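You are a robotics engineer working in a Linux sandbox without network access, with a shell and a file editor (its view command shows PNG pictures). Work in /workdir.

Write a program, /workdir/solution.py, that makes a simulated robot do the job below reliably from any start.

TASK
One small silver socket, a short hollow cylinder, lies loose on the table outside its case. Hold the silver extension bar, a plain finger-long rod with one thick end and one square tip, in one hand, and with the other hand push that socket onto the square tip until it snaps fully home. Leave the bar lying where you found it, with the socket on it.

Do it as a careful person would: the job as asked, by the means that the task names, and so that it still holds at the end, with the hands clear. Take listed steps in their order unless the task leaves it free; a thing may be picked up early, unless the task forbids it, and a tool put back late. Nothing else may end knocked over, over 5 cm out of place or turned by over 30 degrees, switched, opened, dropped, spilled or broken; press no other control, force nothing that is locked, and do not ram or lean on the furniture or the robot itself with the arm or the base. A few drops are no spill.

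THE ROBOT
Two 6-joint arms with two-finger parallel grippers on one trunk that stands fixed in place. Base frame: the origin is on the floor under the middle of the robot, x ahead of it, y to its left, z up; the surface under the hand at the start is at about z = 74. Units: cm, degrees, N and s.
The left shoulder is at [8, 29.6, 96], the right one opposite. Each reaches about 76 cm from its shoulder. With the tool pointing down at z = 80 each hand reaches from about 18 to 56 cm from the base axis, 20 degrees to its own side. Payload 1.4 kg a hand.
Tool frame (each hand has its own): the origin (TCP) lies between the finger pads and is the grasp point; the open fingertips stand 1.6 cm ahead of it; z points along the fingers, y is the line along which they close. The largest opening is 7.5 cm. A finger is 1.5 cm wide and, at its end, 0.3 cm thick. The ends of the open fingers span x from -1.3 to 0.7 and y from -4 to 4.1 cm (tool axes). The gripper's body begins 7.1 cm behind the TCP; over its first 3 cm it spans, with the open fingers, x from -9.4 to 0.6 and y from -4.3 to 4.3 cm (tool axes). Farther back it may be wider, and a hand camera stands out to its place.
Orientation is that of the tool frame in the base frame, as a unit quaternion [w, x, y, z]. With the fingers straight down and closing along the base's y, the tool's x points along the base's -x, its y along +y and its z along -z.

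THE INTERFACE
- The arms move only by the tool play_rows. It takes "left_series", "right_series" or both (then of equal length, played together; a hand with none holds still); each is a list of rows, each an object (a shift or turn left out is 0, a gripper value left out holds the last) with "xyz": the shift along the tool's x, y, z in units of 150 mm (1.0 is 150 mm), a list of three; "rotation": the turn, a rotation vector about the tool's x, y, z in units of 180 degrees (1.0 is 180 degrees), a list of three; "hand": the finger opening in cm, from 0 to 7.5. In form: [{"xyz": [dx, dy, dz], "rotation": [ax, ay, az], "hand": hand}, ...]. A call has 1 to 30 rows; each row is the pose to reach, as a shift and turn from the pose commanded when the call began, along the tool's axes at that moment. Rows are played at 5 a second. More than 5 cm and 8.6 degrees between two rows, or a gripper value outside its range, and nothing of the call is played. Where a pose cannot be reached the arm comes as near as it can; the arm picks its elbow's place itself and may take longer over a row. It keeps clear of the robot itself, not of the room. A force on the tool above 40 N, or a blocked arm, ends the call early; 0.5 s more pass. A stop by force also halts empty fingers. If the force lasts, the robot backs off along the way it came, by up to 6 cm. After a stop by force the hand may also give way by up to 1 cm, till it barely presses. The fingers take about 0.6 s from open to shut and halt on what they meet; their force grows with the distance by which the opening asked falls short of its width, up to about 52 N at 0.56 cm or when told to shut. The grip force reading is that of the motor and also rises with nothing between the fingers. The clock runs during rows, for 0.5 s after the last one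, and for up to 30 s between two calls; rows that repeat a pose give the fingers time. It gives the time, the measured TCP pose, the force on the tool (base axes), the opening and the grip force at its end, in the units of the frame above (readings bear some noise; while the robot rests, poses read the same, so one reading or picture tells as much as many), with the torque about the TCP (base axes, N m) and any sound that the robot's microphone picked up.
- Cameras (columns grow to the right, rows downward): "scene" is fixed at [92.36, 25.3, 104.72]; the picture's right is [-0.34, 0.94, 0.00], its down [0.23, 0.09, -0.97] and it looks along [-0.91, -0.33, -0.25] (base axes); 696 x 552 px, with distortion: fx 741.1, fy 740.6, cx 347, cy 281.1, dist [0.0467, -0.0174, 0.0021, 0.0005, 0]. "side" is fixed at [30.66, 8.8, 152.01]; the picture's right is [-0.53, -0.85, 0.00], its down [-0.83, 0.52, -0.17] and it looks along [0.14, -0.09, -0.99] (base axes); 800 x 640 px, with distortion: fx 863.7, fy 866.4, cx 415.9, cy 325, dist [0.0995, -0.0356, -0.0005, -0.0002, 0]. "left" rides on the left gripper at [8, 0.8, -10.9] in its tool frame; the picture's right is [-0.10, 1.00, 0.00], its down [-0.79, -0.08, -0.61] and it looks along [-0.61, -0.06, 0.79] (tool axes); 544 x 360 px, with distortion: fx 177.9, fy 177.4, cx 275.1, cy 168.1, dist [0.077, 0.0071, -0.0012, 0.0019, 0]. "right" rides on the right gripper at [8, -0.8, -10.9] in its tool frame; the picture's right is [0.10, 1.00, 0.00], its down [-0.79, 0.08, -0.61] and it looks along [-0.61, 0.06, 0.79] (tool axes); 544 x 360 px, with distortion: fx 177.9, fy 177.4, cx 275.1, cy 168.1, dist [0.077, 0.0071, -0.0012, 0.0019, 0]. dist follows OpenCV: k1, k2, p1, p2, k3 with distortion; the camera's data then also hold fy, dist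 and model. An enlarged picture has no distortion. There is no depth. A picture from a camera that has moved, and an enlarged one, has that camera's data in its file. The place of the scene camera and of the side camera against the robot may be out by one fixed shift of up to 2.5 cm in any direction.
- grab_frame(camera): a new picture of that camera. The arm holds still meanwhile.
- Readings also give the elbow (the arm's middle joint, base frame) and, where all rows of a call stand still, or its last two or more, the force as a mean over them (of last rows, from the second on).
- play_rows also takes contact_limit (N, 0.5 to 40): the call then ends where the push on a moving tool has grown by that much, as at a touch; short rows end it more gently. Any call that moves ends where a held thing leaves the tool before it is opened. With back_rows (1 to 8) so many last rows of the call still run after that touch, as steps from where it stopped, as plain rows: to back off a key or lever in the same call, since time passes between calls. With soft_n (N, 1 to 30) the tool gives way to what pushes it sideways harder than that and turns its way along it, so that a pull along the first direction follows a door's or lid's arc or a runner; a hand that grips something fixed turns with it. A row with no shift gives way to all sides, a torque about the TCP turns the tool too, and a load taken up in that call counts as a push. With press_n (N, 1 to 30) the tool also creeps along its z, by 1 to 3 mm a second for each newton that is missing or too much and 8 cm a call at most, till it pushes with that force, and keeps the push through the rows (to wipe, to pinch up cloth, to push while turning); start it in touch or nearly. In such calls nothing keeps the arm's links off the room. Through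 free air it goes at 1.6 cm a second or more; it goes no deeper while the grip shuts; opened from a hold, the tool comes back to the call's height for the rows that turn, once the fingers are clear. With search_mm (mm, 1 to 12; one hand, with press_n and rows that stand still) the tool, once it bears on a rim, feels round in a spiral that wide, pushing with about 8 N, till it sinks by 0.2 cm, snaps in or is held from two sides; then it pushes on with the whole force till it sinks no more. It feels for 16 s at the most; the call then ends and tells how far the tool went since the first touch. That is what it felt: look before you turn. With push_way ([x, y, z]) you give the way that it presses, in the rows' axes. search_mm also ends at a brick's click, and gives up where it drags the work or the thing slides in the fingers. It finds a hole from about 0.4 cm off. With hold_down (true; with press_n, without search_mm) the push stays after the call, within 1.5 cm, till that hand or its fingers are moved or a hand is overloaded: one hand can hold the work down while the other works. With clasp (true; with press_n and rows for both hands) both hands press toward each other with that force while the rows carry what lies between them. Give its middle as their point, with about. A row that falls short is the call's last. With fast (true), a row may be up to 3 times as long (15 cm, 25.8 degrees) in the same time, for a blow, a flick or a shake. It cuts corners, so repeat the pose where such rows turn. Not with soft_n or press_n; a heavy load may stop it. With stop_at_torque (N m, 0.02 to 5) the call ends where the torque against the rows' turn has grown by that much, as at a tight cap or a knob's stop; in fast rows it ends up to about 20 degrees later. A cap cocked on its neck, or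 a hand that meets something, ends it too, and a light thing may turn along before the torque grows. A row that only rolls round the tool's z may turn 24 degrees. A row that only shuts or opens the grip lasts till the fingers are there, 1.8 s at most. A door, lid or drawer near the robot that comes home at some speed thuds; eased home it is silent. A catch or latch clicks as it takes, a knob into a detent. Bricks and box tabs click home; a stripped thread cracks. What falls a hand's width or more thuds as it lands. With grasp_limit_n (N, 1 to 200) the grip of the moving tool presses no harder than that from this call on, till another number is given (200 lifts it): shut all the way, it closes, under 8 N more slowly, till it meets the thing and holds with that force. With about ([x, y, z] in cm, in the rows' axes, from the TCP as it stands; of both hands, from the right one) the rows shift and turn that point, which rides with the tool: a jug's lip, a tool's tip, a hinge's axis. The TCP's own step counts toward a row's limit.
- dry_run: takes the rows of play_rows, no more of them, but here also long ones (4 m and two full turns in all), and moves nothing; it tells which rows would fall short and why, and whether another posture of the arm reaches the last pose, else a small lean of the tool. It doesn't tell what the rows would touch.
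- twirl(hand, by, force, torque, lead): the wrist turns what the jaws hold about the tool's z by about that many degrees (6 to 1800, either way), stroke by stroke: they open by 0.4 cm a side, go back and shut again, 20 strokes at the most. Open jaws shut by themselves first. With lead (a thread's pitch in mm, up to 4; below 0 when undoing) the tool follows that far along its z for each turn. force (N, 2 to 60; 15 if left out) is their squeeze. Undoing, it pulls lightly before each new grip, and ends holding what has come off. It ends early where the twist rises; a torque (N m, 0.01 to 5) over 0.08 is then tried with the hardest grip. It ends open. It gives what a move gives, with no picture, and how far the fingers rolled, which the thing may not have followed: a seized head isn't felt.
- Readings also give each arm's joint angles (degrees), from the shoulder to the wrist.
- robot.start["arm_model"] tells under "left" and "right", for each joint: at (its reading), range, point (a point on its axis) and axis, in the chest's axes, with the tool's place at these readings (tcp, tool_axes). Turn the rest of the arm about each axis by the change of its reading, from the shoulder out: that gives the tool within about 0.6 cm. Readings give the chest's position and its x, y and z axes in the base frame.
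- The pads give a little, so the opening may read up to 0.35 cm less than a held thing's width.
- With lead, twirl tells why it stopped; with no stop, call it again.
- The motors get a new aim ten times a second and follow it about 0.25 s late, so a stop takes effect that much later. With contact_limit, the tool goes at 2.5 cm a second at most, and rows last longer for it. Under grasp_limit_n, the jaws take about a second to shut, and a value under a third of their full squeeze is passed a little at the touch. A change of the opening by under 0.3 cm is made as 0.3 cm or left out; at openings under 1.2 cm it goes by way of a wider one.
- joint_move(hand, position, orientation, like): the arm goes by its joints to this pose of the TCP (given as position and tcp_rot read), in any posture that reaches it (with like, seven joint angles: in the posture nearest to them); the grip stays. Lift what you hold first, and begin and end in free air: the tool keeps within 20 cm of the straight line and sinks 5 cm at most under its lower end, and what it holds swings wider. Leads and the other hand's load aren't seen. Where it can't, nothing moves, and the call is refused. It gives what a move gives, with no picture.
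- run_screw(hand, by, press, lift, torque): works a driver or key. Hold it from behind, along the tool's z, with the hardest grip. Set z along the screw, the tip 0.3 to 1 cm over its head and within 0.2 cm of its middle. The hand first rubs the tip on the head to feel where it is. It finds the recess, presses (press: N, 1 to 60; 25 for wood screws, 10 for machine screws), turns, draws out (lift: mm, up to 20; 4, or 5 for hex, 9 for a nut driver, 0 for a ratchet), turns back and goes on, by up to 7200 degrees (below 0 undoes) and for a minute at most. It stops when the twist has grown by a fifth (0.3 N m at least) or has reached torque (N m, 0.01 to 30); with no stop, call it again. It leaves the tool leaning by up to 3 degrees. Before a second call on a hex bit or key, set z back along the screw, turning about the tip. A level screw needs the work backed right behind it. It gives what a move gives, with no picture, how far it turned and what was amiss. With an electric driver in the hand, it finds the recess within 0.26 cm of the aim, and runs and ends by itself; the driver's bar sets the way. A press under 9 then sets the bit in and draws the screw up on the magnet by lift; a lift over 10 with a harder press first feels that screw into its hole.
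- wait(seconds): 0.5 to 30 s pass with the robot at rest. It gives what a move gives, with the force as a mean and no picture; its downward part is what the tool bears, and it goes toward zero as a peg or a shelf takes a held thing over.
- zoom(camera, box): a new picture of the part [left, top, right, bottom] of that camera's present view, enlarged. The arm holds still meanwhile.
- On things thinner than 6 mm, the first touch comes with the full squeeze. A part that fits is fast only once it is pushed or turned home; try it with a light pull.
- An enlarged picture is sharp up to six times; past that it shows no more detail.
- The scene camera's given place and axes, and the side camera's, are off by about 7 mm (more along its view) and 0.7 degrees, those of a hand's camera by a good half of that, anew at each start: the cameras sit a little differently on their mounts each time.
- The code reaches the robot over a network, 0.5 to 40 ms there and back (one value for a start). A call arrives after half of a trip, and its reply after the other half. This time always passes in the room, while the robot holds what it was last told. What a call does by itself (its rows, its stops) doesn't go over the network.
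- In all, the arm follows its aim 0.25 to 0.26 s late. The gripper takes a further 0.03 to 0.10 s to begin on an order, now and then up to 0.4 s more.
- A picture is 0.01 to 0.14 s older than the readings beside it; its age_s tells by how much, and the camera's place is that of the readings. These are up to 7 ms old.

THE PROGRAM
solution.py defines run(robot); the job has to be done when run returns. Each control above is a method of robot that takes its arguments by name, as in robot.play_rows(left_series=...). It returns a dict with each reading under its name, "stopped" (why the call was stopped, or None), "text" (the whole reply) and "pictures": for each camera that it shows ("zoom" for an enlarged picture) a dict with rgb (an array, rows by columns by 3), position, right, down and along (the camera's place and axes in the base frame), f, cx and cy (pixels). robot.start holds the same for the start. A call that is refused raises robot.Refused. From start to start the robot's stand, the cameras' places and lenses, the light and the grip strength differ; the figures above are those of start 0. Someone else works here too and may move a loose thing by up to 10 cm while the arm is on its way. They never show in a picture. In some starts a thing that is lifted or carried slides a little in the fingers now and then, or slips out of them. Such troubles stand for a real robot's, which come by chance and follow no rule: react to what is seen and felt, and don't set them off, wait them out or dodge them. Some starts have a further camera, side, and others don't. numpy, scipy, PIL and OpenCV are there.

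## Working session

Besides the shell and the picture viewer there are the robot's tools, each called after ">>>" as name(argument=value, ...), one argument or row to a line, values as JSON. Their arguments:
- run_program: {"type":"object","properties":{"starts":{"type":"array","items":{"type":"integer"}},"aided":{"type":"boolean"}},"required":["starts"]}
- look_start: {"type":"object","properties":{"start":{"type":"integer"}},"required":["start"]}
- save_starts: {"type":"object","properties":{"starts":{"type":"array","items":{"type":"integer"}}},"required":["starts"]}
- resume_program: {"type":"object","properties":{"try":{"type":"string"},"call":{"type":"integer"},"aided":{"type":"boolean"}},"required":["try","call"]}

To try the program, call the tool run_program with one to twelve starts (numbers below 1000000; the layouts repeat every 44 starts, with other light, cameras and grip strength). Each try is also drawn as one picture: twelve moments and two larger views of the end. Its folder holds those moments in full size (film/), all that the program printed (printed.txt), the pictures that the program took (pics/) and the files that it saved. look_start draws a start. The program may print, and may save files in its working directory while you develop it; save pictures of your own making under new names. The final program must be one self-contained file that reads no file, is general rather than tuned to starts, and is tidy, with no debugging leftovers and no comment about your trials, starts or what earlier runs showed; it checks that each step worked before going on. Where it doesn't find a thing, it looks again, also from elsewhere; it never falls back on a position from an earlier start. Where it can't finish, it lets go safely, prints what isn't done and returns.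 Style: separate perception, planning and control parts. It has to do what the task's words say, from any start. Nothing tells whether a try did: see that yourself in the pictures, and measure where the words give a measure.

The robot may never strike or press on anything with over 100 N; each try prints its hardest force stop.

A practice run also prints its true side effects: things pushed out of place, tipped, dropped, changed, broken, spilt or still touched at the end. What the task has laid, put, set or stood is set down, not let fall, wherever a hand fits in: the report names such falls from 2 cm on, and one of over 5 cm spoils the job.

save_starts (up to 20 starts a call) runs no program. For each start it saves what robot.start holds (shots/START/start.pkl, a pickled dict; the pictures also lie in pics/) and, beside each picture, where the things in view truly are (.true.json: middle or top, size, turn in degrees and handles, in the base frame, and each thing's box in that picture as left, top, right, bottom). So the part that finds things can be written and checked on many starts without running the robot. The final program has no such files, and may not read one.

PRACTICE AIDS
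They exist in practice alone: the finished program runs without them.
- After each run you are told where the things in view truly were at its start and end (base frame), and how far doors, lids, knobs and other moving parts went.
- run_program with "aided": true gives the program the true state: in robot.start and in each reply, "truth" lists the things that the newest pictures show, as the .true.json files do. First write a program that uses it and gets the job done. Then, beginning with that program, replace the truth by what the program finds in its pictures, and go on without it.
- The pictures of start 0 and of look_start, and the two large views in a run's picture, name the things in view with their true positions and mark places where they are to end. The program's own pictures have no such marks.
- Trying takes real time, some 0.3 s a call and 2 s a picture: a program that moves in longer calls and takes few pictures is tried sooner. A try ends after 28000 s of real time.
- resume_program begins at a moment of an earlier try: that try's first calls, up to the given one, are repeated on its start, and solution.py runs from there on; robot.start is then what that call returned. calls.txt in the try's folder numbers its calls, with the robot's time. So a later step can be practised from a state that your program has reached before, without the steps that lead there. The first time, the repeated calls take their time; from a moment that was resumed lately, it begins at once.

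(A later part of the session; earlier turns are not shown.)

>>> run_program(
  starts=[11,13,17,18,23,24],
  aided=true,
)

```text
start 11: the program ran to its end; ended at 179 s after 128 calls; force stops 0; side effects: none; picture: runs/029_start11/film.png
truly, at the start (base frame, cm): extension bar middle [53.0, 1.3, 74.7], turned 0.0 degrees; 10 mm socket middle [49.7, -5.0, 74.8], turned -90.0 degrees; multimeter dial middle [63.6, 31.0, 77.9], turned to -60.0 degrees (shut -60.0, open 60.0); 2.1 mm hex key middle [59.8, -19.6, 74.4], turned -170.0 degrees
truly, at the end (base frame, cm): extension bar middle [53.2, 1.4, 74.8], turned 1.0 degrees; wall switch toggle middle [52.3, -36.4, 75.6], turned to -26.0 degrees (shut -26.0, open 26.0); wall switch middle [53.7, -37.1, 75.6], turned -98.0 degrees; red test probe middle [54.1, -38.7, 77.3], turned 155.0 degrees; red test lead middle [57.0, -38.6, 76.5]; black test lead middle [56.4, -38.3, 74.7]; 2.1 mm hex key middle [59.8, -19.6, 74.4], turned -170.0 degrees; spare lead with a bare end middle [60.6, -36.9, 76.7]; red lead plug middle [55.6, -42.2, 74.4], turned 146.0 degrees; multimeter dial middle [63.6, 31.0, 77.9], turned to -60.0 degrees (shut -60.0, open 60.0); 4 mm hex key middle [60.8, -19.0, 74.2], turned 8.0 degrees; 1.3 mm hex key middle [61.8, -17.9, 75.7], turned -74.0 degrees; 1.5 mm hex key middle [61.8, -17.6, 75.7], turned -74.0 degrees; 2 mm hex key middle [61.7, -17.2, 75.7], turned -74.0 degrees; 2.2 mm hex key middle [61.7, -16.9, 75.7], turned -74.0 degrees; 2.5 mm hex key middle [61.7, -16.5, 75.7], turned -74.0 degrees
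truly, parts that move: multimeter dial turns from -60 (shut) to 60 (open) degrees: -60 at the start, -60 to -60 on the way, -60 at the end; wall switch toggle turns from -26 (shut) to 26 (open) degrees: -26 at the start, -26 to -26 on the way, -26 at the end; socket case lid turns from 0 (shut) to 165 (open) degrees: -0 at the start, -0 to -0 on the way, -0 at the end
The socket is on the bar, and the bar lies where it was found.

start 13: the program ran to its end; ended at 2119 s after 2003 calls; force stops 4, the hardest at 40 N; side effects: extension bar was pushed out of place; extension bar is still touched; picture: runs/029_start13/film.png
truly, at the start (base frame, cm): extension bar middle [53.0, 6.3, 74.7], turned 0.0 degrees; 10 mm socket middle [49.7, 0.0, 74.8], turned -90.0 degrees; 2.1 mm hex key middle [59.8, -14.6, 74.4], turned -170.0 degrees; 2.2 mm hex key middle [61.7, -11.9, 75.7], turned -74.0 degrees; 2 mm hex key middle [61.7, -12.2, 75.7], turned -74.0 degrees; 2.5 mm hex key middle [61.7, -11.5, 75.7], turned -74.0 degrees; 3 mm hex key middle [61.7, -10.9, 75.7], turned -74.0 degrees; 1.5 mm hex key middle [61.8, -12.6, 75.7], turned -74.0 degrees; 4 mm hex key middle [60.8, -14.0, 74.2], turned 8.0 degrees; hex key holder middle [63.0, -10.3, 74.9], turned -74.0 degrees; 4.5 mm hex key middle [62.7, -11.6, 75.2], turned -74.0 degrees; 3.5 mm hex key middle [62.8, -12.8, 75.2], turned -74.0 degrees; 5 mm hex key middle [62.8, -10.9, 75.2], turned -74.0 degrees; 6 mm hex key middle [62.8, -10.0, 75.2], turned -74.0 degrees; red test lead middle [57.0, -33.6, 76.5]; black test lead middle [56.4, -33.3, 74.7]
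truly, at the end (base frame, cm): extension bar middle [35.3, 23.2, 78.2], turned 34.0 degrees; 10 mm socket middle [52.2, -0.6, 74.8], turned -7.0 degrees; multimeter middle [65.0, 36.0, 75.7], turned -90.0 degrees; chrome tape hook middle [66.1, -45.1, 75.3], slid to -0.0 (shut 0.0, open 95.0); large diagonal pliers handle middle [71.3, -48.6, 74.5], turned to 0.0 degrees (shut 0.0, open 32.0); chrome tape measure middle [68.8, -42.8, 75.3], turned -90.0 degrees; nine-volt battery middle [65.0, 50.0, 76.4], turned -76.0 degrees; black test lead middle [56.4, -33.3, 74.7]; red test lead middle [57.0, -33.6, 76.5]; spare lead plug middle [65.6, -36.3, 74.8], turned 59.0 degrees; nine-volt battery middle [66.0, 55.0, 76.4], turned -111.0 degrees; 10 A cartridge fuse middle [78.0, 27.0, 74.5], turned -68.0 degrees
truly, parts that move: multimeter dial turns from -60 (shut) to 60 (open) degrees: -60 at the start, -60 to -60 on the way, -60 at the end; socket case lid turns from 0 (shut) to 165 (open) degrees: -0 at the start, -0 to -0 on the way, -0 at the end; wall switch toggle turns from -26 (shut) to 26 (open) degrees: -26 at the start, -26 to -26 on the way, -26 at the end; chrome tape hook slides from 0 (shut) to 950 (open) mm: -0 at the start, -0 to -0 on the way, -0 at the end; large diagonal pliers handle turns from 0 (shut) to 32 (open) degrees: 0 at the start, 0 to 0 on the way, 0 at the end; red-banded diagonal pliers handle turns from 0 (shut) to 32 (open) degrees: 0 at the start, 0 to 0 on the way, 0 at the end; slip-joint pliers handle turns from 0 (shut) to 32 (open) degrees: 0 at the start, 0 to 0 on the way, 0 at the end; crimping pliers handle turns from 0 (shut) to 28 (open) degrees: 0 at the start, 0 to 0 on the way, 0 at the end
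Setback: the socket is not in the fingers
Setback: the socket is not in the fingers
Setback: the socket was not found within reach
Setback: the socket was not found within reach
Setback: the socket was not found within reach
Setback: the socket was not found within reach
Setback: the socket was not found within reach
Setback: the socket was not found within reach
Setback: the socket was not found within reach
Setback: the socket was not found within reach
Setback: the socket was not found within reach
Setback: the socket was not found within reach
Setback: the socket was not found within reach
Setback: the socket was not found within reach
Setback: the socket was not found within reach
Setback: stopped in row 11 (right hand): the arm was blocked (forearm on something outside)
Setback: stopped in row 12 (right hand): the force on the tool passed its limit at 40 N (the readin
Setback: stopped in row 9 (right hand): the force on the tool passed its limit at 40 N (the reading
Setback: stopped in row 8 (right hand): the force on the tool passed its limit at 40 N (the reading
Setback: stopped in row 7 (right hand): the force on the tool passed its limit at 40 N (the reading
Not done: the socket is not on the bar.

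start 17: the program ran to its end; ended at 208 s after 199 calls; force stops 0; side effects: none; picture: runs/029_start17/film.png
truly, at the start (base frame, cm): extension bar middle [53.0, 6.2, 74.7], turned 0.0 degrees; 10 mm socket middle [49.7, 0.0, 74.8], turned -90.0 degrees; wall switch toggle middle [52.3, -31.4, 75.6], turned to -26.0 degrees (shut -26.0, open 26.0); 2.1 mm hex key middle [59.8, -14.6, 74.4], turned -170.0 degrees; 2.2 mm hex key middle [61.6, -12.0, 75.7], turned -74.0 degrees; 3 mm hex key middle [61.7, -10.9, 75.7], turned -74.0 degrees; 2 mm hex key middle [61.7, -12.2, 75.7], turned -74.0 degrees; 2.5 mm hex key middle [61.7, -11.5, 75.7], turned -74.0 degrees; 1.5 mm hex key middle [61.8, -12.6, 75.7], turned -74.0 degrees; 1.3 mm hex key middle [61.8, -12.9, 75.7], turned -74.0 degrees; wall switch middle [53.7, -32.1, 75.6], turned -98.0 degrees; 4 mm hex key middle [60.8, -14.0, 74.2], turned 8.0 degrees; red test probe middle [54.1, -33.8, 77.3], turned 155.0 degrees; hex key holder middle [63.0, -10.3, 74.9], turned -74.0 degrees; 4.5 mm hex key middle [62.7, -11.6, 75.2], turned -74.0 degrees
truly, at the end (base frame, cm): extension bar middle [52.8, 6.0, 74.8], turned -1.0 degrees; wall switch toggle middle [52.3, -31.4, 75.6], turned to -26.0 degrees (shut -26.0, open 26.0); red test probe middle [54.1, -33.8, 77.3], turned 155.0 degrees; wall switch middle [53.7, -32.1, 75.6], turned -98.0 degrees; red test lead middle [57.0, -33.7, 76.5]; black test lead middle [56.4, -33.3, 74.7]; red lead plug middle [55.6, -37.2, 74.4], turned 146.0 degrees; spare lead with a bare end middle [60.6, -31.9, 76.7]; 2.1 mm hex key middle [59.8, -14.6, 74.4], turned -170.0 degrees; black lead plug middle [61.9, -31.1, 74.4], turned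 80.0 degrees; 4 mm hex key middle [60.8, -14.0, 74.2], turned 8.0 degrees; multimeter dial middle [63.6, 36.0, 77.9], turned to -60.0 degrees (shut -60.0, open 60.0); 10 mm socket middle [52.8, 2.1, 74.8], turned 179.0 degrees; black test probe middle [64.6, -30.2, 74.7], turned 71.0 degrees; 1.3 mm hex key middle [61.8, -12.9, 75.7], turned -74.0 degrees; 1.5 mm hex key middle [61.8, -12.6, 75.7], turned -74.0 degrees
truly, parts that move: wall switch toggle turns from -26 (shut) to 26 (open) degrees: -26 at the start, -26 to -26 on the way, -26 at the end; multimeter dial turns from -60 (shut) to 60 (open) degrees: -60 at the start, -60 to -60 on the way, -60 at the end; socket case lid turns from 0 (shut) to 165 (open) degrees: -0 at the start, -0 to -0 on the way, -0 at the end
Setback: the two parts are not both seen from both hands
Setback: the two parts are not both seen from both hands
The socket is on the bar, and the bar lies where it was found.

start 18: the program ran to its end; ended at 199 s after 138 calls; force stops 0; side effects: none; picture: runs/029_start18/film.png
truly, at the start (base frame, cm): extension bar middle [53.0, -3.8, 74.7], turned 0.0 degrees; 10 mm socket middle [49.7, -10.0, 74.8], turned -90.0 degrees; 2.1 mm hex key middle [59.8, -24.6, 74.4], turned -170.0 degrees; 3 mm hex key middle [61.7, -20.9, 75.7], turned -74.0 degrees; 2.2 mm hex key middle [61.6, -22.0, 75.7], turned -74.0 degrees; 2.5 mm hex key middle [61.7, -21.5, 75.7], turned -74.0 degrees; 2 mm hex key middle [61.7, -22.2, 75.7], turned -74.0 degrees; 1.5 mm hex key middle [61.8, -22.6, 75.7], turned -74.0 degrees; 1.3 mm hex key middle [61.8, -22.9, 75.7], turned -74.0 degrees; 4 mm hex key middle [60.8, -24.0, 74.2], turned 8.0 degrees; hex key holder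 middle [63.0, -20.3, 74.9], turned -74.0 degrees; multimeter dial middle [63.6, 26.0, 77.9], turned to -60.0 degrees (shut -60.0, open 60.0); 4.5 mm hex key middle [62.7, -21.6, 75.2], turned -74.0 degrees; 5 mm hex key middle [62.8, -20.9, 75.2], turned -74.0 degrees; 6 mm hex key middle [62.8, -20.0, 75.2], turned -74.0 degrees; 3.5 mm hex key middle [62.8, -22.8, 75.2], turned -74.0 degrees
truly, at the end (base frame, cm): extension bar middle [53.6, -4.2, 74.8], turned 2.0 degrees; wall switch toggle middle [52.3, -41.4, 75.6], turned to -26.0 degrees (shut -26.0, open 26.0); wall switch middle [53.7, -42.1, 75.6], turned -98.0 degrees; 2.1 mm hex key middle [59.8, -24.6, 74.4], turned -170.0 degrees; red test probe middle [54.1, -43.8, 77.3], turned 155.0 degrees; 10 mm socket middle [53.8, -8.1, 74.8], turned 5.0 degrees; 4 mm hex key middle [60.8, -24.0, 74.2], turned 8.0 degrees; 1.3 mm hex key middle [61.8, -22.9, 75.7], turned -74.0 degrees; 2 mm hex key middle [61.7, -22.2, 75.7], turned -74.0 degrees; 1.5 mm hex key middle [61.8, -22.6, 75.7], turned -74.0 degrees; 2.2 mm hex key middle [61.6, -22.0, 75.7], turned -74.0 degrees; red test lead middle [57.0, -43.7, 76.5]; 2.5 mm hex key middle [61.7, -21.5, 75.7], turned -74.0 degrees; multimeter dial middle [63.6, 26.0, 77.9], turned to -60.0 degrees (shut -60.0, open 60.0); 3 mm hex key middle [61.7, -20.9, 75.7], turned -74.0 degrees; black test lead middle [56.4, -43.3, 74.7]
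truly, parts that move: multimeter dial turns from -60 (shut) to 60 (open) degrees: -60 at the start, -60 to -60 on the way, -60 at the end; socket case lid turns from 0 (shut) to 165 (open) degrees: -0 at the start, -0 to -0 on the way, -0 at the end; wall switch toggle turns from -26 (shut) to 26 (open) degrees: -26 at the start, -26 to -26 on the way, -26 at the end
The socket is on the bar, and the bar lies where it was found.

start 23: the program ran to its end; ended at 177 s after 129 calls; force stops 0; side effects: none; picture: runs/029_start23/film.png
truly, at the start (base frame, cm): extension bar middle [53.0, 1.2, 74.7], turned 0.0 degrees; 10 mm socket middle [49.7, -5.0, 74.8], turned -90.0 degrees; 2.1 mm hex key middle [59.8, -19.6, 74.4], turned -170.0 degrees; 2.2 mm hex key middle [61.6, -17.0, 75.7], turned -74.0 degrees; 3 mm hex key middle [61.7, -15.9, 75.7], turned -74.0 degrees; 2 mm hex key middle [61.7, -17.2, 75.7], turned -74.0 degrees; 2.5 mm hex key middle [61.7, -16.5, 75.7], turned -74.0 degrees; 1.5 mm hex key middle [61.8, -17.6, 75.7], turned -74.0 degrees; 1.3 mm hex key middle [61.8, -17.9, 75.7], turned -74.0 degrees; 4 mm hex key middle [60.8, -19.0, 74.2], turned 8.0 degrees; hex key holder middle [63.0, -15.3, 74.9], turned -74.0 degrees; wall switch toggle middle [52.3, -36.4, 75.6], turned to -26.0 degrees (shut -26.0, open 26.0); 4.5 mm hex key middle [62.7, -16.6, 75.2], turned -74.0 degrees; 5 mm hex key middle [62.8, -15.9, 75.2], turned -74.0 degrees; 3.5 mm hex key middle [62.8, -17.8, 75.2], turned -74.0 degrees; 6 mm hex key middle [62.8, -15.0, 75.2], turned -74.0 degrees
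truly, at the end (base frame, cm): extension bar middle [53.4, 0.9, 74.8], turned -1.0 degrees; wall switch toggle middle [52.3, -36.4, 75.6], turned to -26.0 degrees (shut -26.0, open 26.0); wall switch middle [53.7, -37.1, 75.6], turned -98.0 degrees; red test probe middle [54.1, -38.8, 77.3], turned 155.0 degrees; red test lead middle [57.0, -38.7, 76.5]; black test lead middle [56.4, -38.3, 74.7]; 2.1 mm hex key middle [59.8, -19.6, 74.4], turned -170.0 degrees; spare lead with a bare end middle [60.6, -36.9, 76.7]; multimeter dial middle [63.6, 31.0, 77.9], turned to -60.0 degrees (shut -60.0, open 60.0); 4 mm hex key middle [60.8, -19.0, 74.2], turned 8.0 degrees; 1.3 mm hex key middle [61.8, -17.9, 75.7], turned -74.0 degrees; 1.5 mm hex key middle [61.8, -17.6, 75.7], turned -74.0 degrees; 2 mm hex key middle [61.7, -17.2, 75.7], turned -74.0 degrees; 2.2 mm hex key middle [61.6, -17.0, 75.7], turned -74.0 degrees; 2.5 mm hex key middle [61.7, -16.5, 75.7], turned -74.0 degrees; 3 mm hex key middle [61.7, -15.9, 75.7], turned -74.0 degrees
truly, parts that move: wall switch toggle turns from -26 (shut) to 26 (open) degrees: -26 at the start, -26 to -26 on the way, -26 at the end; multimeter dial turns from -60 (shut) to 60 (open) degrees: -60 at the start, -60 to -60 on the way, -60 at the end; socket case lid turns from 0 (shut) to 165 (open) degrees: -0 at the start, -0 to -0 on the way, -0 at the end
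The socket is on the bar, and the bar lies where it was found.

start 24: the program ran to its end; ended at 159 s after 119 calls; force stops 0; side effects: none; picture: runs/029_start24/film.png
truly, at the start (base frame, cm): extension bar middle [48.0, 1.2, 74.7], turned 0.0 degrees; 10 mm socket middle [44.7, -5.0, 74.8], turned -90.0 degrees; 2.1 mm hex key middle [54.8, -19.6, 74.4], turned -170.0 degrees; 2.5 mm hex key middle [56.7, -16.5, 75.7], turned -74.0 degrees; 3 mm hex key middle [56.7, -15.9, 75.7], turned -74.0 degrees; 4 mm hex key middle [55.8, -19.0, 74.2], turned 8.0 degrees; hex key holder middle [58.0, -15.3, 74.9], turned -74.0 degrees; 4.5 mm hex key middle [57.7, -16.6, 75.2], turned -74.0 degrees; 5 mm hex key middle [57.8, -15.9, 75.2], turned -74.0 degrees; 6 mm hex key middle [57.8, -15.0, 75.2], turned -74.0 degrees; wall switch middle [48.7, -37.1, 75.6], turned -98.0 degrees; red test probe middle [49.1, -38.8, 77.3], turned 155.0 degrees; red test lead middle [52.0, -38.7, 76.5]; black test lead middle [51.4, -38.3, 74.7]; spare lead with a bare end middle [55.6, -36.9, 76.7]; black lead plug middle [56.9, -36.1, 74.4], turned 80.0 degrees
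truly, at the end (base frame, cm): extension bar middle [48.2, 1.0, 74.8], turned 1.0 degrees; wall switch toggle middle [47.3, -36.4, 75.6], turned to -26.0 degrees (shut -26.0, open 26.0); wall switch middle [48.7, -37.1, 75.6], turned -98.0 degrees; red test probe middle [49.1, -38.8, 77.3], turned 155.0 degrees; red test lead middle [52.0, -38.7, 76.5]; black test lead middle [51.4, -38.3, 74.7]; 2.1 mm hex key middle [54.8, -19.6, 74.4], turned -170.0 degrees; spare lead with a bare end middle [55.6, -36.9, 76.7]; multimeter dial middle [58.6, 31.0, 77.9], turned to -60.0 degrees (shut -60.0, open 60.0); 4 mm hex key middle [55.8, -19.0, 74.2], turned 8.0 degrees; 2.5 mm hex key middle [56.7, -16.5, 75.7], turned -74.0 degrees; 3 mm hex key middle [56.7, -15.9, 75.7], turned -74.0 degrees; 3.5 mm hex key middle [57.8, -17.8, 75.2], turned -74.0 degrees; black lead plug middle [56.9, -36.1, 74.4], turned 80.0 degrees; multimeter middle [60.0, 31.0, 75.7], turned -90.0 degrees; hex key holder middle [58.0, -15.3, 74.9], turned -74.0 degrees
truly, parts that move: multimeter dial turns from -60 (shut) to 60 (open) degrees: -60 at the start, -60 to -60 on the way, -60 at the end; socket case lid turns from 0 (shut) to 165 (open) degrees: -0 at the start, -0 to -0 on the way, -0 at the end; wall switch toggle turns from -26 (shut) to 26 (open) degrees: -26 at the start, -26 to -26 on the way, -26 at the end
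The socket is on the bar, and the bar lies where it was found.
```

```bash
cd /workdir && cut -c1-230 runs/029_start13/log.txt | head -260
```

```text
take_stock #0 t=0 
take #1 t=4.8 left
  truth #3 t=6.9 [('ext', [53.0, 6.3, 74.7], 0.0, 92), ('10 ', [49.7, 0.0, 74.8], -90.0, 90)]
  fit #3 fingers 0.61 roll 0 d [0.47 0.4  0.69] [ 0. -0. -0.]
  truth #4 t=6.9 [('ext', [53.0, 6.3, 74.7], 0.0, 92), ('10 ', [49.7, 0.0, 74.8], -90.0, 90)]
  spots #4 bar [[52.25, 5.75], [48.75, -0.75], [57.75, -12.75]]
  truth #5 t=6.9 [('ext', [53.0, 6.3, 74.7], 0.0, 92), ('10 ', [49.7, 0.0, 74.8], -90.0, 90)]
  fit #5 bar 0.37 roll 0 d [-0.1   0.32 -1.14] [-4.5 -1.6  0.6]
  fit #5 bar 0.39 roll 150 d [ 0.16 -0.08  0.5 ] [-9.7 -0.7  6. ]
  fit #5 bar 0.35 roll 90 d [ 0.35 -0.73  2.25] [12.5 10.7 -8.4]
  fit #5 bar 0.32 roll 30 d [0.16 0.04 0.25] [-15.   11.2  -7.4]
  truth #7 t=14.9 [('ext', [53.0, 6.3, 74.7], 0.0, 92), ('10 ', [49.7, 0.0, 74.8], -90.0, 90)]
  fit #7 bar 0.58 roll 165 d [ 0.57 -0.57 -0.68] [ 1.5  5.2 -1.5]
  fit #7 bar 0.41 roll 105 d [ 0.5  -0.29 -1.66] [ 6.3  4.4 -1.1]
  truth #9 t=18.6 [('ext', [53.0, 6.3, 74.7], 0.0, 92), ('10 ', [49.7, 0.0, 74.8], -90.0, 90)]
  fit #9 bar 0.67 roll 0 d [-0.16  0.01 -0.16] [ 0.4 -0.1 -0.5]
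  fit #9 bar 0.40 roll 90 d [-0.13  0.26 -0.5 ] [-2.2 -1.1 -2.6]
  truth #12 t=22.2 [('ext', [53.0, 6.3, 74.7], 0.0, 92), ('10 ', [49.7, 0.0, 74.8], -90.0, 90)]
  fit #12 bar 0.64 roll 0 d [-0.15  0.04 -0.2 ] [ 0.4 -0.5 -0.7]
  truth #19 t=27.8 [('ext', [53.0, 6.3, 74.7], 0.0, 92), ('10 ', [49.7, 0.0, 74.8], -90.0, 90)]
  fit #19 bar 0.67 roll 0 d [-0.07  0.07  0.19] [-0.1  0.4  1. ]
  truth #28 t=35.1 [('ext', [53.0, 6.3, 74.7], 0.0, 92), ('10 ', [49.7, 0.0, 74.8], -90.0, 90)]
  fit #28 bar 0.69 roll 0 d [-0.07  0.07  0.13] [-0.1 -0.   0.2]
  truth #37 t=42.5 [('ext', [53.0, 6.3, 74.7], 0.0, 92), ('10 ', [49.7, 0.0, 74.8], -90.0, 90)]
  fit #37 bar 0.70 roll 0 d [-0.04  0.02  0.11] [ 0.  -0.2  0.1]
check_hold #39 t=46.2 left
  truth #40 t=46.2 [('ext', [52.0, 6.5, 76.9], -1.0, 93), ('10 ', [49.7, 0.0, 74.8], -90.0, 90)]
  fit #40 bar 0.72 roll 0 d [-0.04 -0.12  0.32] [0.5 0.6 4.3]
  held left [-0.1   0.01  0.32] [-0.   0.3  1. ] roll 168 Hold(lean=0.5585053606381855, turn=0.0)
take #41 t=49.9 right
  truth #43 t=53.8 [('ext', [35.4, 22.9, 78.3], 33.0, 92), ('10 ', [49.7, 0.0, 74.8], -90.0, 90)]
  fit #43 fingers 0.41 roll 0 d [-0.04 -0.23  0.11] [ 0. -0. -0.]
  truth #44 t=53.8 [('ext', [35.4, 22.9, 78.3], 33.0, 92), ('10 ', [49.7, 0.0, 74.8], -90.0, 90)]
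  spots #44 socket [[51.0, 3.0], [60.5, -12.25], [56.5, -22.5]]
  truth #45 t=53.8 [('ext', [35.4, 22.9, 78.3], 33.0, 92), ('10 ', [49.7, 0.0, 74.8], -90.0, 90)]
  fit #45 socket 0.34 roll 60 d [-0.09  0.84 -2.28] [-3.4  3.5 -1.6]
  fit #45 socket 0.29 roll 0 d [-0.1   0.86 -2.35] [-2.9 -1.  -3.5]
  fit #45 socket 0.29 roll 0 d [ 0.02 -0.14  0.63] [-0.1  1.7  2.9]
  fit #45 socket 0.28 roll 0 d [ 0.07 -0.61  1.73] [ 0.5 -3.4  5. ]
  truth #47 t=57.8 [('ext', [35.4, 23.0, 78.3], 33.0, 92), ('10 ', [49.7, 0.0, 74.8], -90.0, 90)]
  fit #47 socket 0.43 roll 0 d [-1.82  0.61 -2.73] [-3.1  0.1  1.8]
  fit #47 socket 0.37 roll 15 d [-1.82  0.58 -2.65] [-4.1  2.   6.8]
  truth #50 t=60.9 [('ext', [35.4, 23.0, 78.3], 33.0, 92), ('10 ', [49.7, 0.0, 74.8], -90.0, 90)]
  fit #50 socket 0.56 roll 0 d [ 0.07  0.13 -0.46] [-0.1 -1.  -1.3]
  fit #50 socket 0.47 roll 75 d [ 0.07  0.1  -0.35] [-0.9 -2.9 -5.5]
  truth #53 t=63.7 [('ext', [35.4, 23.0, 78.3], 33.0, 92), ('10 ', [49.7, 0.0, 74.8], -90.0, 90)]
  fit #53 socket 0.54 roll 0 d [ 0.41 -0.2  -0.34] [-0.1  0.6  0.9]
  truth #58 t=67.4 [('ext', [35.4, 23.0, 78.3], 33.0, 92), ('10 ', [49.7, 0.0, 74.8], -90.0, 90)]
  fit #58 socket 0.59 roll 0 d [ 0.1   0.04 -0.15] [ 0.1 -0.1 -1.1]
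  truth #63 t=71.1 [('ext', [35.4, 23.0, 78.3], 33.0, 92), ('10 ', [49.7, 0.0, 74.8], -90.0, 90)]
  fit #63 socket 0.58 roll 0 d [-0.01  0.01  0.  ] [-0.3 -0.2  0.2]
  truth #66 t=73.0 [('ext', [35.4, 23.0, 78.3], 33.0, 92), ('10 ', [49.7, 0.0, 74.8], -90.0, 90)]
  fit #66 socket 0.60 roll 0 d [-0.06 -0.02  0.  ] [-0.2 -0.1  0.2]
check_hold #68 t=76.9 right
PRINT #68 Setback: the socket is not in the fingers
take_stock #68 t=76.9 
check_hold #68 t=76.9 left
  truth #69 t=76.9 [('ext', [35.4, 23.0, 78.3], 33.0, 92), ('10 ', [51.5, -1.2, 74.8], -43.0, 90)]
  fit #69 bar 0.73 roll 0 d [ 0.01 -0.01 -0.05] [ 0.2  0.4 -0.1]
  held left [-0.07 -0.    0.27] [-0.   0.4  0.5] roll 169 Hold(lean=0.5585053606381855, turn=0.0)
take #69 t=76.9 right
  truth #72 t=81.3 [('ext', [35.4, 23.0, 78.3], 34.0, 92), ('10 ', [51.5, -1.2, 74.8], -43.0, 90)]
  spots #72 socket [[63.0, -12.5], [54.5, 2.0], [38.5, 31.0]]
  truth #73 t=81.3 [('ext', [35.4, 23.0, 78.3], 34.0, 92), ('10 ', [51.5, -1.2, 74.8], -43.0, 90)]
  fit #73 socket 0.18 roll 0 d [-0.34 -0.36  0.6 ] [-4.5  0.8 -3.6]
  fit #73 socket 0.35 roll 0 d [ 0.12  0.24 -0.16] [ 3.1 -2.2 -5.3]
  fit #73 socket 0.32 roll 0 d [ 0.07  0.17 -0.06] [ 2.9 -4.7 -4.1]
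  fit #73 socket 0.17 roll 30 d [-0.27 -0.43  0.79] [-3.9  4.9 -0.2]
  truth #74 t=81.3 [('ext', [35.4, 23.0, 78.3], 34.0, 92), ('10 ', [51.5, -1.2, 74.8], -43.0, 90)]
  fit #74 socket 0.47 roll 0 d [ 0.58  1.27 -3.84] [-5.3  0.7 -7.6]
  fit #74 socket 0.31 roll 0 d [ 0.19  0.63 -1.41] [-8.3  1.3 -0.6]
  fit #74 socket 0.40 roll 30 d [ 0.56 -0.   -1.2 ] [ -3.5 -13.5  -6.5]
  fit #74 socket 0.30 roll 60 d [-0.33  0.04  0.6 ] [ -3.9 -15.8  -6.1]
  truth #76 t=86.6 [('ext', [35.4, 23.0, 78.3], 34.0, 92), ('10 ', [51.5, -1.2, 74.8], -43.0, 90)]
  fit #76 socket 0.29 roll 60 d [ 0.38 -0.11 -4.94] [-1.9 -0.7 -0.4]
  fit #76 socket 0.25 roll 0 d [ 0.63 -2.39 -1.43] [-0.4  0.2 -0.7]
  truth #78 t=91.2 [('ext', [35.4, 23.0, 78.3], 34.0, 92), ('10 ', [51.5, -1.2, 74.8], -43.0, 90)]
  spots #78 socket [[53.0, 2.0], [61.0, -7.25], [56.25, -22.75]]
  truth #79 t=91.2 [('ext', [35.4, 23.0, 78.3], 34.0, 92), ('10 ', [51.5, -1.2, 74.8], -43.0, 90)]
  fit #79 socket 0.41 roll 0 d [-0.    0.68 -2.21] [-6.4  6.2 -1.3]
  fit #79 socket 0.36 roll 0 d [ 0.01  0.65 -2.11] [-4.8  6.1  2.3]
  fit #79 socket 0.17 roll 30 d [-0.08  0.54 -1.99] [ 1.4 -4.4 -3.2]
  fit #79 socket 0.22 roll 0 d [-0.06 -0.54  1.41] [-4.6 -2.2  1.8]
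  truth #81 t=95.6 [('ext', [35.4, 23.0, 78.3], 34.0, 92), ('10 ', [51.5, -1.2, 74.8], -43.0, 90)]
  fit #81 socket 0.46 roll 45 d [-0.49  0.39 -3.15] [-4.2 -1.2  2.3]
  fit #81 socket 0.41 roll 75 d [-0.49  0.46 -3.28] [-3.9 -2.2 -0.7]
  truth #83 t=98.0 [('ext', [35.4, 23.0, 78.3], 34.0, 92), ('10 ', [51.5, -1.2, 74.8], -43.0, 90)]
  fit #83 socket 0.50 roll 0 d [ 0.23  0.15 -0.49] [-0.4  1.9  3.1]
  fit #83 socket 0.40 roll 60 d [ 0.24  0.15 -0.46] [-0.7 -0.1 -1.3]
  truth #87 t=101.7 [('ext', [35.4, 23.0, 78.3], 34.0, 92), ('10 ', [51.5, -1.2, 74.8], -43.0, 90)]
  fit #87 socket 0.51 roll 0 d [ 0.19 -0.03 -0.33] [ 1.7 -1.3 -0.6]
  truth #92 t=105.4 [('ext', [35.4, 23.0, 78.3], 34.0, 92), ('10 ', [51.5, -1.2, 74.8], -43.0, 90)]
  fit #92 socket 0.51 roll 0 d [ 0.34  0.05 -0.13] [ 0.4 -0.2 -1.8]
  truth #96 t=108.2 [('ext', [35.4, 23.0, 78.3], 34.0, 92), ('10 ', [51.5, -1.2, 74.8], -43.0, 90)]
  fit #96 socket 0.52 roll 0 d [ 0.06  0.01 -0.  ] [-0.1 -0.1 -0.8]
  truth #99 t=110.1 [('ext', [35.4, 23.0, 78.3], 34.0, 92), ('10 ', [51.5, -1.2, 74.8], -43.0, 90)]
  fit #99 socket 0.52 roll 0 d [ 0.06  0.01 -0.01] [-0.1 -0.6 -1.8]
check_hold #101 t=113.8 right
PRINT #101 Setback: the socket is not in the fingers
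take_stock #101 t=113.8 
check_hold #101 t=113.8 left
  truth #102 t=113.8 [('ext', [35.3, 23.0, 78.3], 34.0, 92), ('10 ', [52.2, -0.6, 74.8], -7.0, 90)]
  fit #102 bar 0.73 roll 0 d [ 0.01 -0.01 -0.03] [0.2 0.3 0.2]
  held left [-0.06 -0.01  0.24] [-0.   0.5  0.3] roll 169 Hold(lean=0.5585053606381855, turn=0.0)
take #102 t=113.8 right
  truth #105 t=117.8 [('ext', [35.3, 23.0, 78.3], 34.0, 92), ('10 ', [52.2, -0.6, 74.8], -7.0, 90)]
  spots #105 socket [[54.75, 2.5], [62.5, -12.75], [73.75, -14.75]]
  truth #106 t=117.8 [('ext', [35.3, 23.0, 78.3], 34.0, 92), ('10 ', [52.2, -0.6, 74.8], -7.0, 90)]
  fit #106 socket 0.40 roll 60 d [ 0.11  0.91 -2.67] [-3.5 -0.3  4.6]
  fit #106 socket 0.33 roll 0 d [ 0.1   0.9  -2.58] [-4.1  6.5  2.9]
  fit #106 socket 0.22 roll 0 d [-0.08  0.96 -1.81] [-4.6 -9.7  6. ]
  fit #106 socket 0.30 roll 0 d [ 0.44  0.79 -2.66] [-6.1 15.6 -4.7]
#107 t=121.8 None ["right hand out of reach, approached as far as the arm can: row 13 (row 13: the arm can't take that pose from this posture; short by 0.7 cm and 1.0 degrees)"]
  truth #115 t=129.6 [('ext', [35.4, 23.1, 78.3], 34.0, 92), ('10 ', [52.2, -0.6, 74.8], -7.0, 90)]
  fit #115 socket 0.58 roll 0 d [ 1.77  0.38 -2.84] [-2.4 -4.1 -1.3]
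  fit #115 socket 0.46 roll 75 d [ 1.76  0.38 -2.8 ] [-3.1 -5.3 -3.9]
  truth #124 t=138.4 [('ext', [35.4, 23.1, 78.3], 34.0, 92), ('10 ', [52.2, -0.6, 74.8], -7.0, 90)]
  fit #124 socket 0.73 roll 60 d [ 0.42 -0.03 -0.33] [ 0.2 -0.8 -2.4]
  fit #124 socket 0.55 roll 75 d [ 0.41 -0.05 -0.23] [-0.5 -3.4 -8.8]
  truth #133 t=146.5 [('ext', [35.4, 23.1, 78.3], 34.0, 92), ('10 ', [52.2, -0.6, 74.8], -7.0, 90)]
  fit #133 socket 0.71 roll 0 d [ 0.06  0.1  -0.05] [-0.2 -0.4 -0.7]
  fit #133 socket 0.52 roll 30 d [ 0.05  0.09 -0.01] [-0.6 -1.4 -2.2]
  truth #142 t=154.6 [('ext', [35.4, 23.1, 78.3], 34.0, 92), ('10 ', [52.2, -0.6, 74.8], -7.0, 90)]
  fit #142 socket 0.69 roll 0 d [ 0.01 -0.    0.04] [0.2 0.1 0. ]
  fit #142 socket 0.50 roll 30 d [ 0.01 -0.    0.06] [-0.2 -1.  -2.3]
  truth #151 t=162.7 [('ext', [35.4, 23.1, 78.3], 34.0, 92), ('10 ', [52.2, -0.6, 74.8], -7.0, 90)]
  fit #151 socket 0.68 roll 0 d [0.03 0.04 0.08] [ 0.  -0.  -0.3]
  fit #151 socket 0.51 roll 45 d [0.02 0.02 0.15] [-0.7  0.9  1.8]
  truth #160 t=170.8 [('ext', [35.4, 23.1, 78.3], 34.0, 92), ('10 ', [52.2, -0.6, 74.8], -7.0, 90)]
  fit #160 socket 0.71 roll 0 d [-0.01  0.01  0.01] [-0.1  0.1  0.2]
  fit #160 socket 0.52 roll 30 d [-0.02  0.01  0.04] [-0.4 -0.9 -1.4]
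  truth #169 t=178.9 [('ext', [35.4, 23.1, 78.3], 34.0, 92), ('10 ', [52.2, -0.6, 74.8], -7.0, 90)]
  fit #169 socket 0.70 roll 60 d [-0.03 -0.05 -0.05] [-0.  -0.2 -0. ]
  fit #169 socket 0.51 roll 45 d [-0.04 -0.05  0.01] [-0.7  0.9  2.8]
  truth #178 t=187.0 [('ext', [35.4, 23.1, 78.3], 34.0, 92), ('10 ', [52.2, -0.6, 74.8], -7.0, 90)]
  fit #178 socket 0.70 roll 60 d [0.03 0.03 0.  ] [-0.1  0.1 -0. ]
  fit #178 socket 0.52 roll 15 d [0.02 0.02 0.07] [-0.6 -2.3 -6. ]
  truth #187 t=195.1 [('ext', [35.4, 23.1, 78.3], 34.0, 92), ('10 ', [52.2, -0.6, 74.8], -7.0, 90)]
  fit #187 socket 0.70 roll 60 d [-0.08 -0.01 -0.01] [ 0.1 -0.1 -0.2]
  fit #187 socket 0.52 roll 75 d [-0.08 -0.02  0.03] [-0.6 -2.1 -5.5]
  truth #196 t=203.2 [('ext', [35.4, 23.1, 78.3], 34.0, 92), ('10 ', [52.2, -0.6, 74.8], -7.0, 90)]
  fit #196 socket 0.71 roll 0 d [ 0.04  0.   -0.  ] [-0.   0.1  0.1]
  fit #196 socket 0.51 roll 30 d [0.03 0.01 0.02] [-0.4 -0.5 -0.7]
  truth #205 t=211.2 [('ext', [35.4, 23.1, 78.3], 34.0, 92), ('10 ', [52.2, -0.6, 74.8], -7.0, 90)]
  fit #205 socket 0.72 roll 0 d [ 0.01 -0.01 -0.03] [-0.   0.1  0.2]
  fit #205 socket 0.52 roll 30 d [ 0.   -0.   -0.01] [-0.3 -0.7 -1.2]
  truth #214 t=219.3 [('ext', [35.4, 23.1, 78.3], 34.0, 92), ('10 ', [52.2, -0.6, 74.8], -7.0, 90)]
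  fit #214 socket 0.71 roll 0 d [ 0.03  0.01 -0.01] [ 0.1  0.  -0.1]
  fit #214 socket 0.51 roll 30 d [0.03 0.01 0.  ] [-0.2 -0.9 -1.7]
  truth #223 t=227.3 [('ext', [35.4, 23.1, 78.3], 34.0, 92), ('10 ', [52.2, -0.6, 74.8], -7.0, 90)]
  fit #223 socket 0.71 roll 0 d [ 0.    0.01 -0.  ] [0.  0.1 0.1]
  fit #223 socket 0.52 roll 30 d [-0.    0.01  0.03] [-0.4 -0.8 -1.3]
  truth #226 t=234.8 [('ext', [35.4, 23.1, 78.4], 34.0, 92), ('10 ', [52.2, -0.6, 74.8], -7.0, 90)]
  spots #226 socket [[53.5, 3.0], [61.25, -6.75], [61.25, -11.25]]
  truth #227 t=234.8 [('ext', [35.4, 23.1, 78.4], 34.0, 92), ('10 ', [52.2, -0.6, 74.8], -7.0, 90)]
  fit #227 socket 0.32 roll 0 d [-0.15  0.61 -1.2 ] [-0.2  3.3  0.5]
  fit #227 socket 0.28 roll 30 d [-0.13  0.59 -1.41] [-1.4  4.   2.2]
  fit #227 socket 0.26 roll 60 d [ 0.32  0.15 -0.73] [ 2.  -5.8 11.4]
  fit #227 socket 0.26 roll 0 d [-0.1   0.   -0.21] [-0.4 11.1  1.9]
  truth #236 t=247.0 [('ext', [35.4, 23.1, 78.4], 34.0, 92), ('10 ', [52.2, -0.6, 74.8], -7.0, 90)]
  fit #236 socket 0.58 roll 0 d [-0.61  0.44 -2.8 ] [-2.8  2.2 -4.2]
  fit #236 socket 0.47 roll 30 d [-0.61  0.47 -2.83] [-3.1  4.2  0.1]
  truth #245 t=255.7 [('ext', [35.4, 23.1, 78.4], 34.0, 92), ('10 ', [52.2, -0.6, 74.8], -7.0, 90)]
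  fit #245 socket 0.72 roll 60 d [ 0.35 -0.04 -0.26] [ 0.1 -0.6 -2.3]
  fit #245 socket 0.53 roll 75 d [ 0.34 -0.06 -0.16] [-0.6 -3.  -8.2]
  truth #254 t=263.7 [('ext', [35.4, 23.1, 78.4], 34.0, 92), ('10 ', [52.2, -0.6, 74.8], -7.0, 90)]
  fit #254 socket 0.70 roll 60 d [ 0.02  0.02 -0.07] [-0.  -0.2 -0.2]
  fit #254 socket 0.52 roll 30 d [ 0.02  0.02 -0.03] [-0.4 -0.8 -1.2]
  truth #263 t=271.8 [('ext', [35.4, 23.1, 78.4], 34.0, 92), ('10 ', [52.2, -0.6, 74.8], -7.0, 90)]
  fit #263 socket 0.70 roll 0 d [ 0.03  0.01 -0.01] [ 0.  -0.1 -0.2]
  fit #263 socket 0.50 roll 30 d [0.03 0.   0.02] [-0.5  0.   0.1]
  truth #272 t=279.8 [('ext', [35.4, 23.1, 78.4], 34.0, 92), ('10 ', [52.2, -0.6, 74.8], -7.0, 90)]
  fit #272 socket 0.70 roll 60 d [-0.09  0.01  0.03] [0.  0.1 0.1]
  fit #272 socket 0.52 roll 15 d [-0.09 -0.01  0.1 ] [-0.6 -1.9 -5.3]
  truth #281 t=288.0 [('ext', [35.4, 23.1, 78.4], 34.0, 92), ('10 ', [52.2, -0.6, 74.8], -7.0, 90)]
  fit #281 socket 0.71 roll 60 d [ 0.01 -0.04 -0.  ] [ 0.1  0.1 -0.1]
  fit #281 socket 0.52 roll 75 d [ 0.01 -0.05  0.07] [-0.6 -2.  -5.4]
  truth #290 t=296.0 [('ext', [35.4, 23.1, 78.4], 34.0, 92), ('10 ', [52.2, -0.6, 74.8], -7.0, 90)]
  fit #290 socket 0.70 roll 0 d [-0.03 -0.02  0.04] [ 0.1  0.  -0.2]
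  fit #290 socket 0.50 roll 30 d [-0.03 -0.01  0.06] [-0.3 -0.4 -0.7]
  truth #299 t=304.0 [('ext', [35.4, 23.1, 78.4], 34.0, 92), ('10 ', [52.2, -0.6, 74.8], -7.0, 90)]
  fit #299 socket 0.70 roll 0 d [0.05 0.02 0.03] [-0.1  0.  -0.1]
  fit #299 socket 0.51 roll 30 d [0.05 0.02 0.06] [-0.5 -0.8 -1.6]
  truth #308 t=312.0 [('ext', [35.4, 23.1, 78.4], 34.0, 92), ('10 ', [52.2, -0.6, 74.8], -7.0, 90)]
  fit #308 socket 0.72 roll 0 d [ 0.07  0.08 -0.  ] [-0.2  0.   0.3]
  fit #308 socket 0.53 roll 30 d [0.07 0.08 0.03] [-0.7 -1.1 -1.6]
  truth #317 t=320.1 [('ext', [35.4, 23.1, 78.4], 34.0, 92), ('10 ', [52.2, -0.6, 74.8], -7.0, 90)]
  fit #317 socket 0.70 roll 60 d [-0.05 -0.04 -0.08] [-0.  -0.3 -0.2]
  fit #317 socket 0.50 roll 30 d [-0.05 -0.03 -0.06] [-0.3 -1.  -1.6]
  truth #326 t=328.2 [('ext', [35.4, 23.1, 78.4], 34.0, 92), ('10 ', [52.2, -0.6, 74.8], -7.0, 90)]
  fit #326 socket 0.70 roll 0 d [0.   0.02 0.05] [0.1 0.2 0.1]
  fit #326 socket 0.50 roll 15 d [-0.    0.01  0.12] [-0.5 -2.  -5.7]
  truth #335 t=336.3 [('ext', [35.5, 23.1, 78.4], 34.0, 92), ('10 ', [52.2, -0.6, 74.8], -7.0, 90)]
  fit #335 socket 0.70 roll 0 d [ 0.01 -0.03  0.01] [0.  0.1 0. ]
  fit #335 socket 0.51 roll 15 d [ 0.   -0.04  0.07] [-0.6 -2.2 -6. ]
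  truth #344 t=344.3 [('ext', [35.5, 23.1, 78.4], 34.0, 92), ('10 ', [52.2, -0.6, 74.8], -7.0, 90)]
  fit #344 socket 0.70 roll 0 d [-0.03 -0.02 -0.02] [0. 0. 0.]
  fit #344 socket 0.52 roll 15 d [-0.04 -0.04  0.06] [-0.7 -2.1 -5.3]
  truth #347 t=352.2 [('ext', [35.5, 23.1, 78.4], 34.0, 92), ('10 ', [52.2, -0.6, 74.8], -7.0, 90)]
  spots #347 socket [[46.25, -12.5]]
  truth #348 t=352.2 [('ext', [35.5, 23.1, 78.4], 34.0, 92), ('10 ', [52.2, -0.6, 74.8], -7.0, 90)]
  fit #348 socket 0.22 roll 60 d [0.01 0.08 0.  ] [-5.   3.3  4.8]
  fit #348 socket 0.25 roll 0 d [ 0.01 -0.01  0.01] [-0.8  0.6  0.7]
  fit #348 socket 0.12 roll 30 d [ 0.1  -0.06  0.25] [ 2.4 -2.8  7.5]
  fit #348 socket 0.09 roll 0 d [-0.16 -0.05  0.69] [-2.1  8.3 -4.6]
  truth #357 t=363.9 [('ext', [35.5, 23.1, 78.4], 34.0, 92), ('10 ', [52.2, -0.6, 74.8], -7.0, 90)]
  fit #357 socket 0.09 roll 75 d [ 3.79 -2.03 -1.53] [-1.3  0.7 -1.4]
  fit #357 socket 0.08 roll 0 d [ 3.81 -2.32 -0.91] [-3.4 -0.3  0.6]
  truth #359 t=367.7 [('ext', [35.5, 23.1, 78.4], 34.0, 92), ('10 ', [52.2, -0.6, 74.8], -7.0, 90)]
  spots #359 socket [[55.0, 3.5], [39.25, 30.0], [62.0, 3.75]]
  truth #360 t=367.7 [('ext', [35.5, 23.1, 78.4], 34.0, 92), ('10 ', [52.2, -0.6, 74.8], -7.0, 90)]
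  fit #360 socket 0.28 roll 0 d [ 0.86  0.86 -3.  ] [-1.5 -2.7  4.6]
  fit #360 socket 0.27 roll 0 d [ 0.58  0.99 -2.58] [-1.6  2.8 -0.3]
  fit #360 socket 0.16 roll 0 d [-0.09 -0.35  0.98] [ 3.6  3.4 -3.2]
  fit #360 socket 0.13 roll 0 d [ 0.01  0.04 -0.46] [-1.4 -2.2  6.8]
  truth #369 t=380.9 [('ext', [35.5, 23.1, 78.4], 34.0, 92), ('10 ', [52.2, -0.6, 74.8], -7.0, 90)]
  fit #369 socket 0.60 roll 0 d [ 1.88  0.15 -3.53] [-2.4 -1.8 -2.9]
  fit #369 socket 0.46 roll 75 d [ 1.88  0.16 -3.51] [-3.1 -2.9 -5.2]
  truth #378 t=389.6 [('ext', [35.5, 23.1, 78.4], 34.0, 92), ('10 ', [52.2, -0.6, 74.8], -7.0, 90)]
  fit #378 socket 0.72 roll 60 d [ 0.48  0.05 -0.28] [-0.2 -0.4 -2. ]
  fit #378 socket 0.51 roll 75 d [ 0.48  0.03 -0.19] [-0.8 -2.8 -8.2]
  truth #387 t=397.9 [('ext', [35.5, 23.1, 78.4], 34.0, 92), ('10 ', [52.2, -0.6, 74.8], -7.0, 90)]
  fit #387 socket 0.71 roll 0 d [-0.07  0.   -0.06] [ 0.3 -0.3 -0.5]
  fit #387 socket 0.52 roll 30 d [-0.07  0.   -0.04] [-0.  -1.2 -2.2]
  truth #396 t=406.1 [('ext', [35.5, 23.1, 78.4], 34.0, 92), ('10 ', [52.2, -0.6, 74.8], -7.0, 90)]
  fit #396 socket 0.70 roll 0 d [-0.03 -0.02 -0.01] [ 0.  -0.  -0.1]
  fit #396 socket 0.51 roll 30 d [-0.03 -0.02  0.02] [-0.3 -0.9 -1.8]
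  truth #405 t=414.1 [('ext', [35.5, 23.1, 78.4], 34.0, 92), ('10 ', [52.2, -0.6, 74.8], -7.0, 90)]
  fit #405 socket 0.70 roll 60 d [ 0.04  0.02 -0.  ] [-0.1 -0.1 -0. ]
  fit #405 socket 0.52 roll 30 d [0.04 0.02 0.02] [-0.3 -0.8 -1.7]
  truth #414 t=422.4 [('ext', [35.5, 23.1, 78.4], 34.0, 92), ('10 ', [52.2, -0.6, 74.8], -7.0, 90)]
  fit #414 socket 0.71 roll 0 d [ 0.02 -0.01 -0.01] [0.  0.1 0.2]
  fit #414 socket 0.52 roll 15 d [ 0.02 -0.02  0.05] [-0.6 -2.1 -5.6]
  truth #423 t=430.6 [('ext', [35.5, 23.1, 78.4], 34.0, 92), ('10 ', [52.2, -0.6, 74.8], -7.0, 90)]
  fit #423 socket 0.69 roll 0 d [ 0.01  0.07 -0.  ] [-0.1  0.  -0.1]
  fit #423 socket 0.51 roll 45 d [-0.    0.06  0.04] [-0.8  3.1  7.8]
  truth #432 t=438.8 [('ext', [35.5, 23.1, 78.4], 34.0, 92), ('10 ', [52.2, -0.6, 74.8], -7.0, 90)]
  fit #432 socket 0.70 roll 0 d [-0.03 -0.07 -0.02] [ 0.1 -0.2 -0.2]
  fit #432 socket 0.53 roll 15 d [-0.03 -0.08  0.04] [-0.5 -2.4 -6. ]
  truth #441 t=446.8 [('ext', [35.5, 23.1, 78.4], 34.0, 92), ('10 ', [52.2, -0.6, 74.8], -7.0, 90)]
  fit #441 socket 0.69 roll 60 d [-0.01  0.03  0.02] [-0.1  0.   0. ]
  fit #441 socket 0.51 roll 15 d [-0.01  0.02  0.06] [-0.6 -2.1 -5.5]
  truth #450 t=454.9 [('ext', [35.5, 23.1, 78.4], 34.0, 92), ('10 ', [52.2, -0.6, 74.8], -7.0, 90)]
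  fit #450 socket 0.71 roll 60 d [0.01 0.   0.01] [ 0.   0.1 -0. ]
  fit #450 socket 0.52 roll 75 d [0.01 0.   0.04] [-0.5 -2.3 -6.2]
  truth #459 t=463.1 [('ext', [35.5, 23.1, 78.4], 34.0, 92), ('10 ', [52.2, -0.6, 74.8], -7.0, 90)]
  fit #459 socket 0.71 roll 0 d [-0.   -0.01 -0.  ] [0.1 0.  0.1]
  fit #459 socket 0.52 roll 30 d [-0.01 -0.    0.01] [-0.2 -0.7 -1.4]
  truth #468 t=471.3 [('ext', [35.5, 23.1, 78.4], 34.0, 92), ('10 ', [52.2, -0.6, 74.8], -7.0, 90)]
  fit #468 socket 0.72 roll 0 d [0.04 0.03 0.04] [-0.1 -0.   0. ]
  fit #468 socket 0.52 roll 30 d [0.04 0.03 0.07] [-0.3 -0.9 -1.7]
  truth #477 t=479.4 [('ext', [35.5, 23.1, 78.4], 34.0, 92), ('10 ', [52.2, -0.6, 74.8], -7.0, 90)]
  fit #477 socket 0.68 roll 0 d [-0.03 -0.01  0.01] [ 0.1 -0.1 -0.3]
  fit #477 socket 0.51 roll 30 d [-0.03 -0.01  0.01] [-0.3 -0.7 -1.5]
#480 t=488.9 None ['right hand out of reach, approached as far as the arm can: row 1 (row 1: joint 4 at its end (1 is at the shoulder); short by 0.3 cm and 1.0 degrees)']
  truth #481 t=488.9 [('ext', [35.5, 23.1, 78.4], 34.0, 92), ('10 ', [52.2, -0.6, 74.8], -7.0, 90)]
  spots #481 socket [[52.0, 3.5], [58.25, -10.5], [45.75, -26.25]]
  truth #482 t=488.9 [('ext', [35.5, 23.1, 78.4], 34.0, 92), ('10 ', [52.2, -0.6, 74.8], -7.0, 90)]
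  fit #482 socket 0.33 roll 0 d [-0.22  0.34 -0.69] [ 0.4 -0.4  2. ]
  fit #482 socket 0.33 roll 0 d [-1.28  1.52 -4.15] [1.7 0.4 4.2]
```

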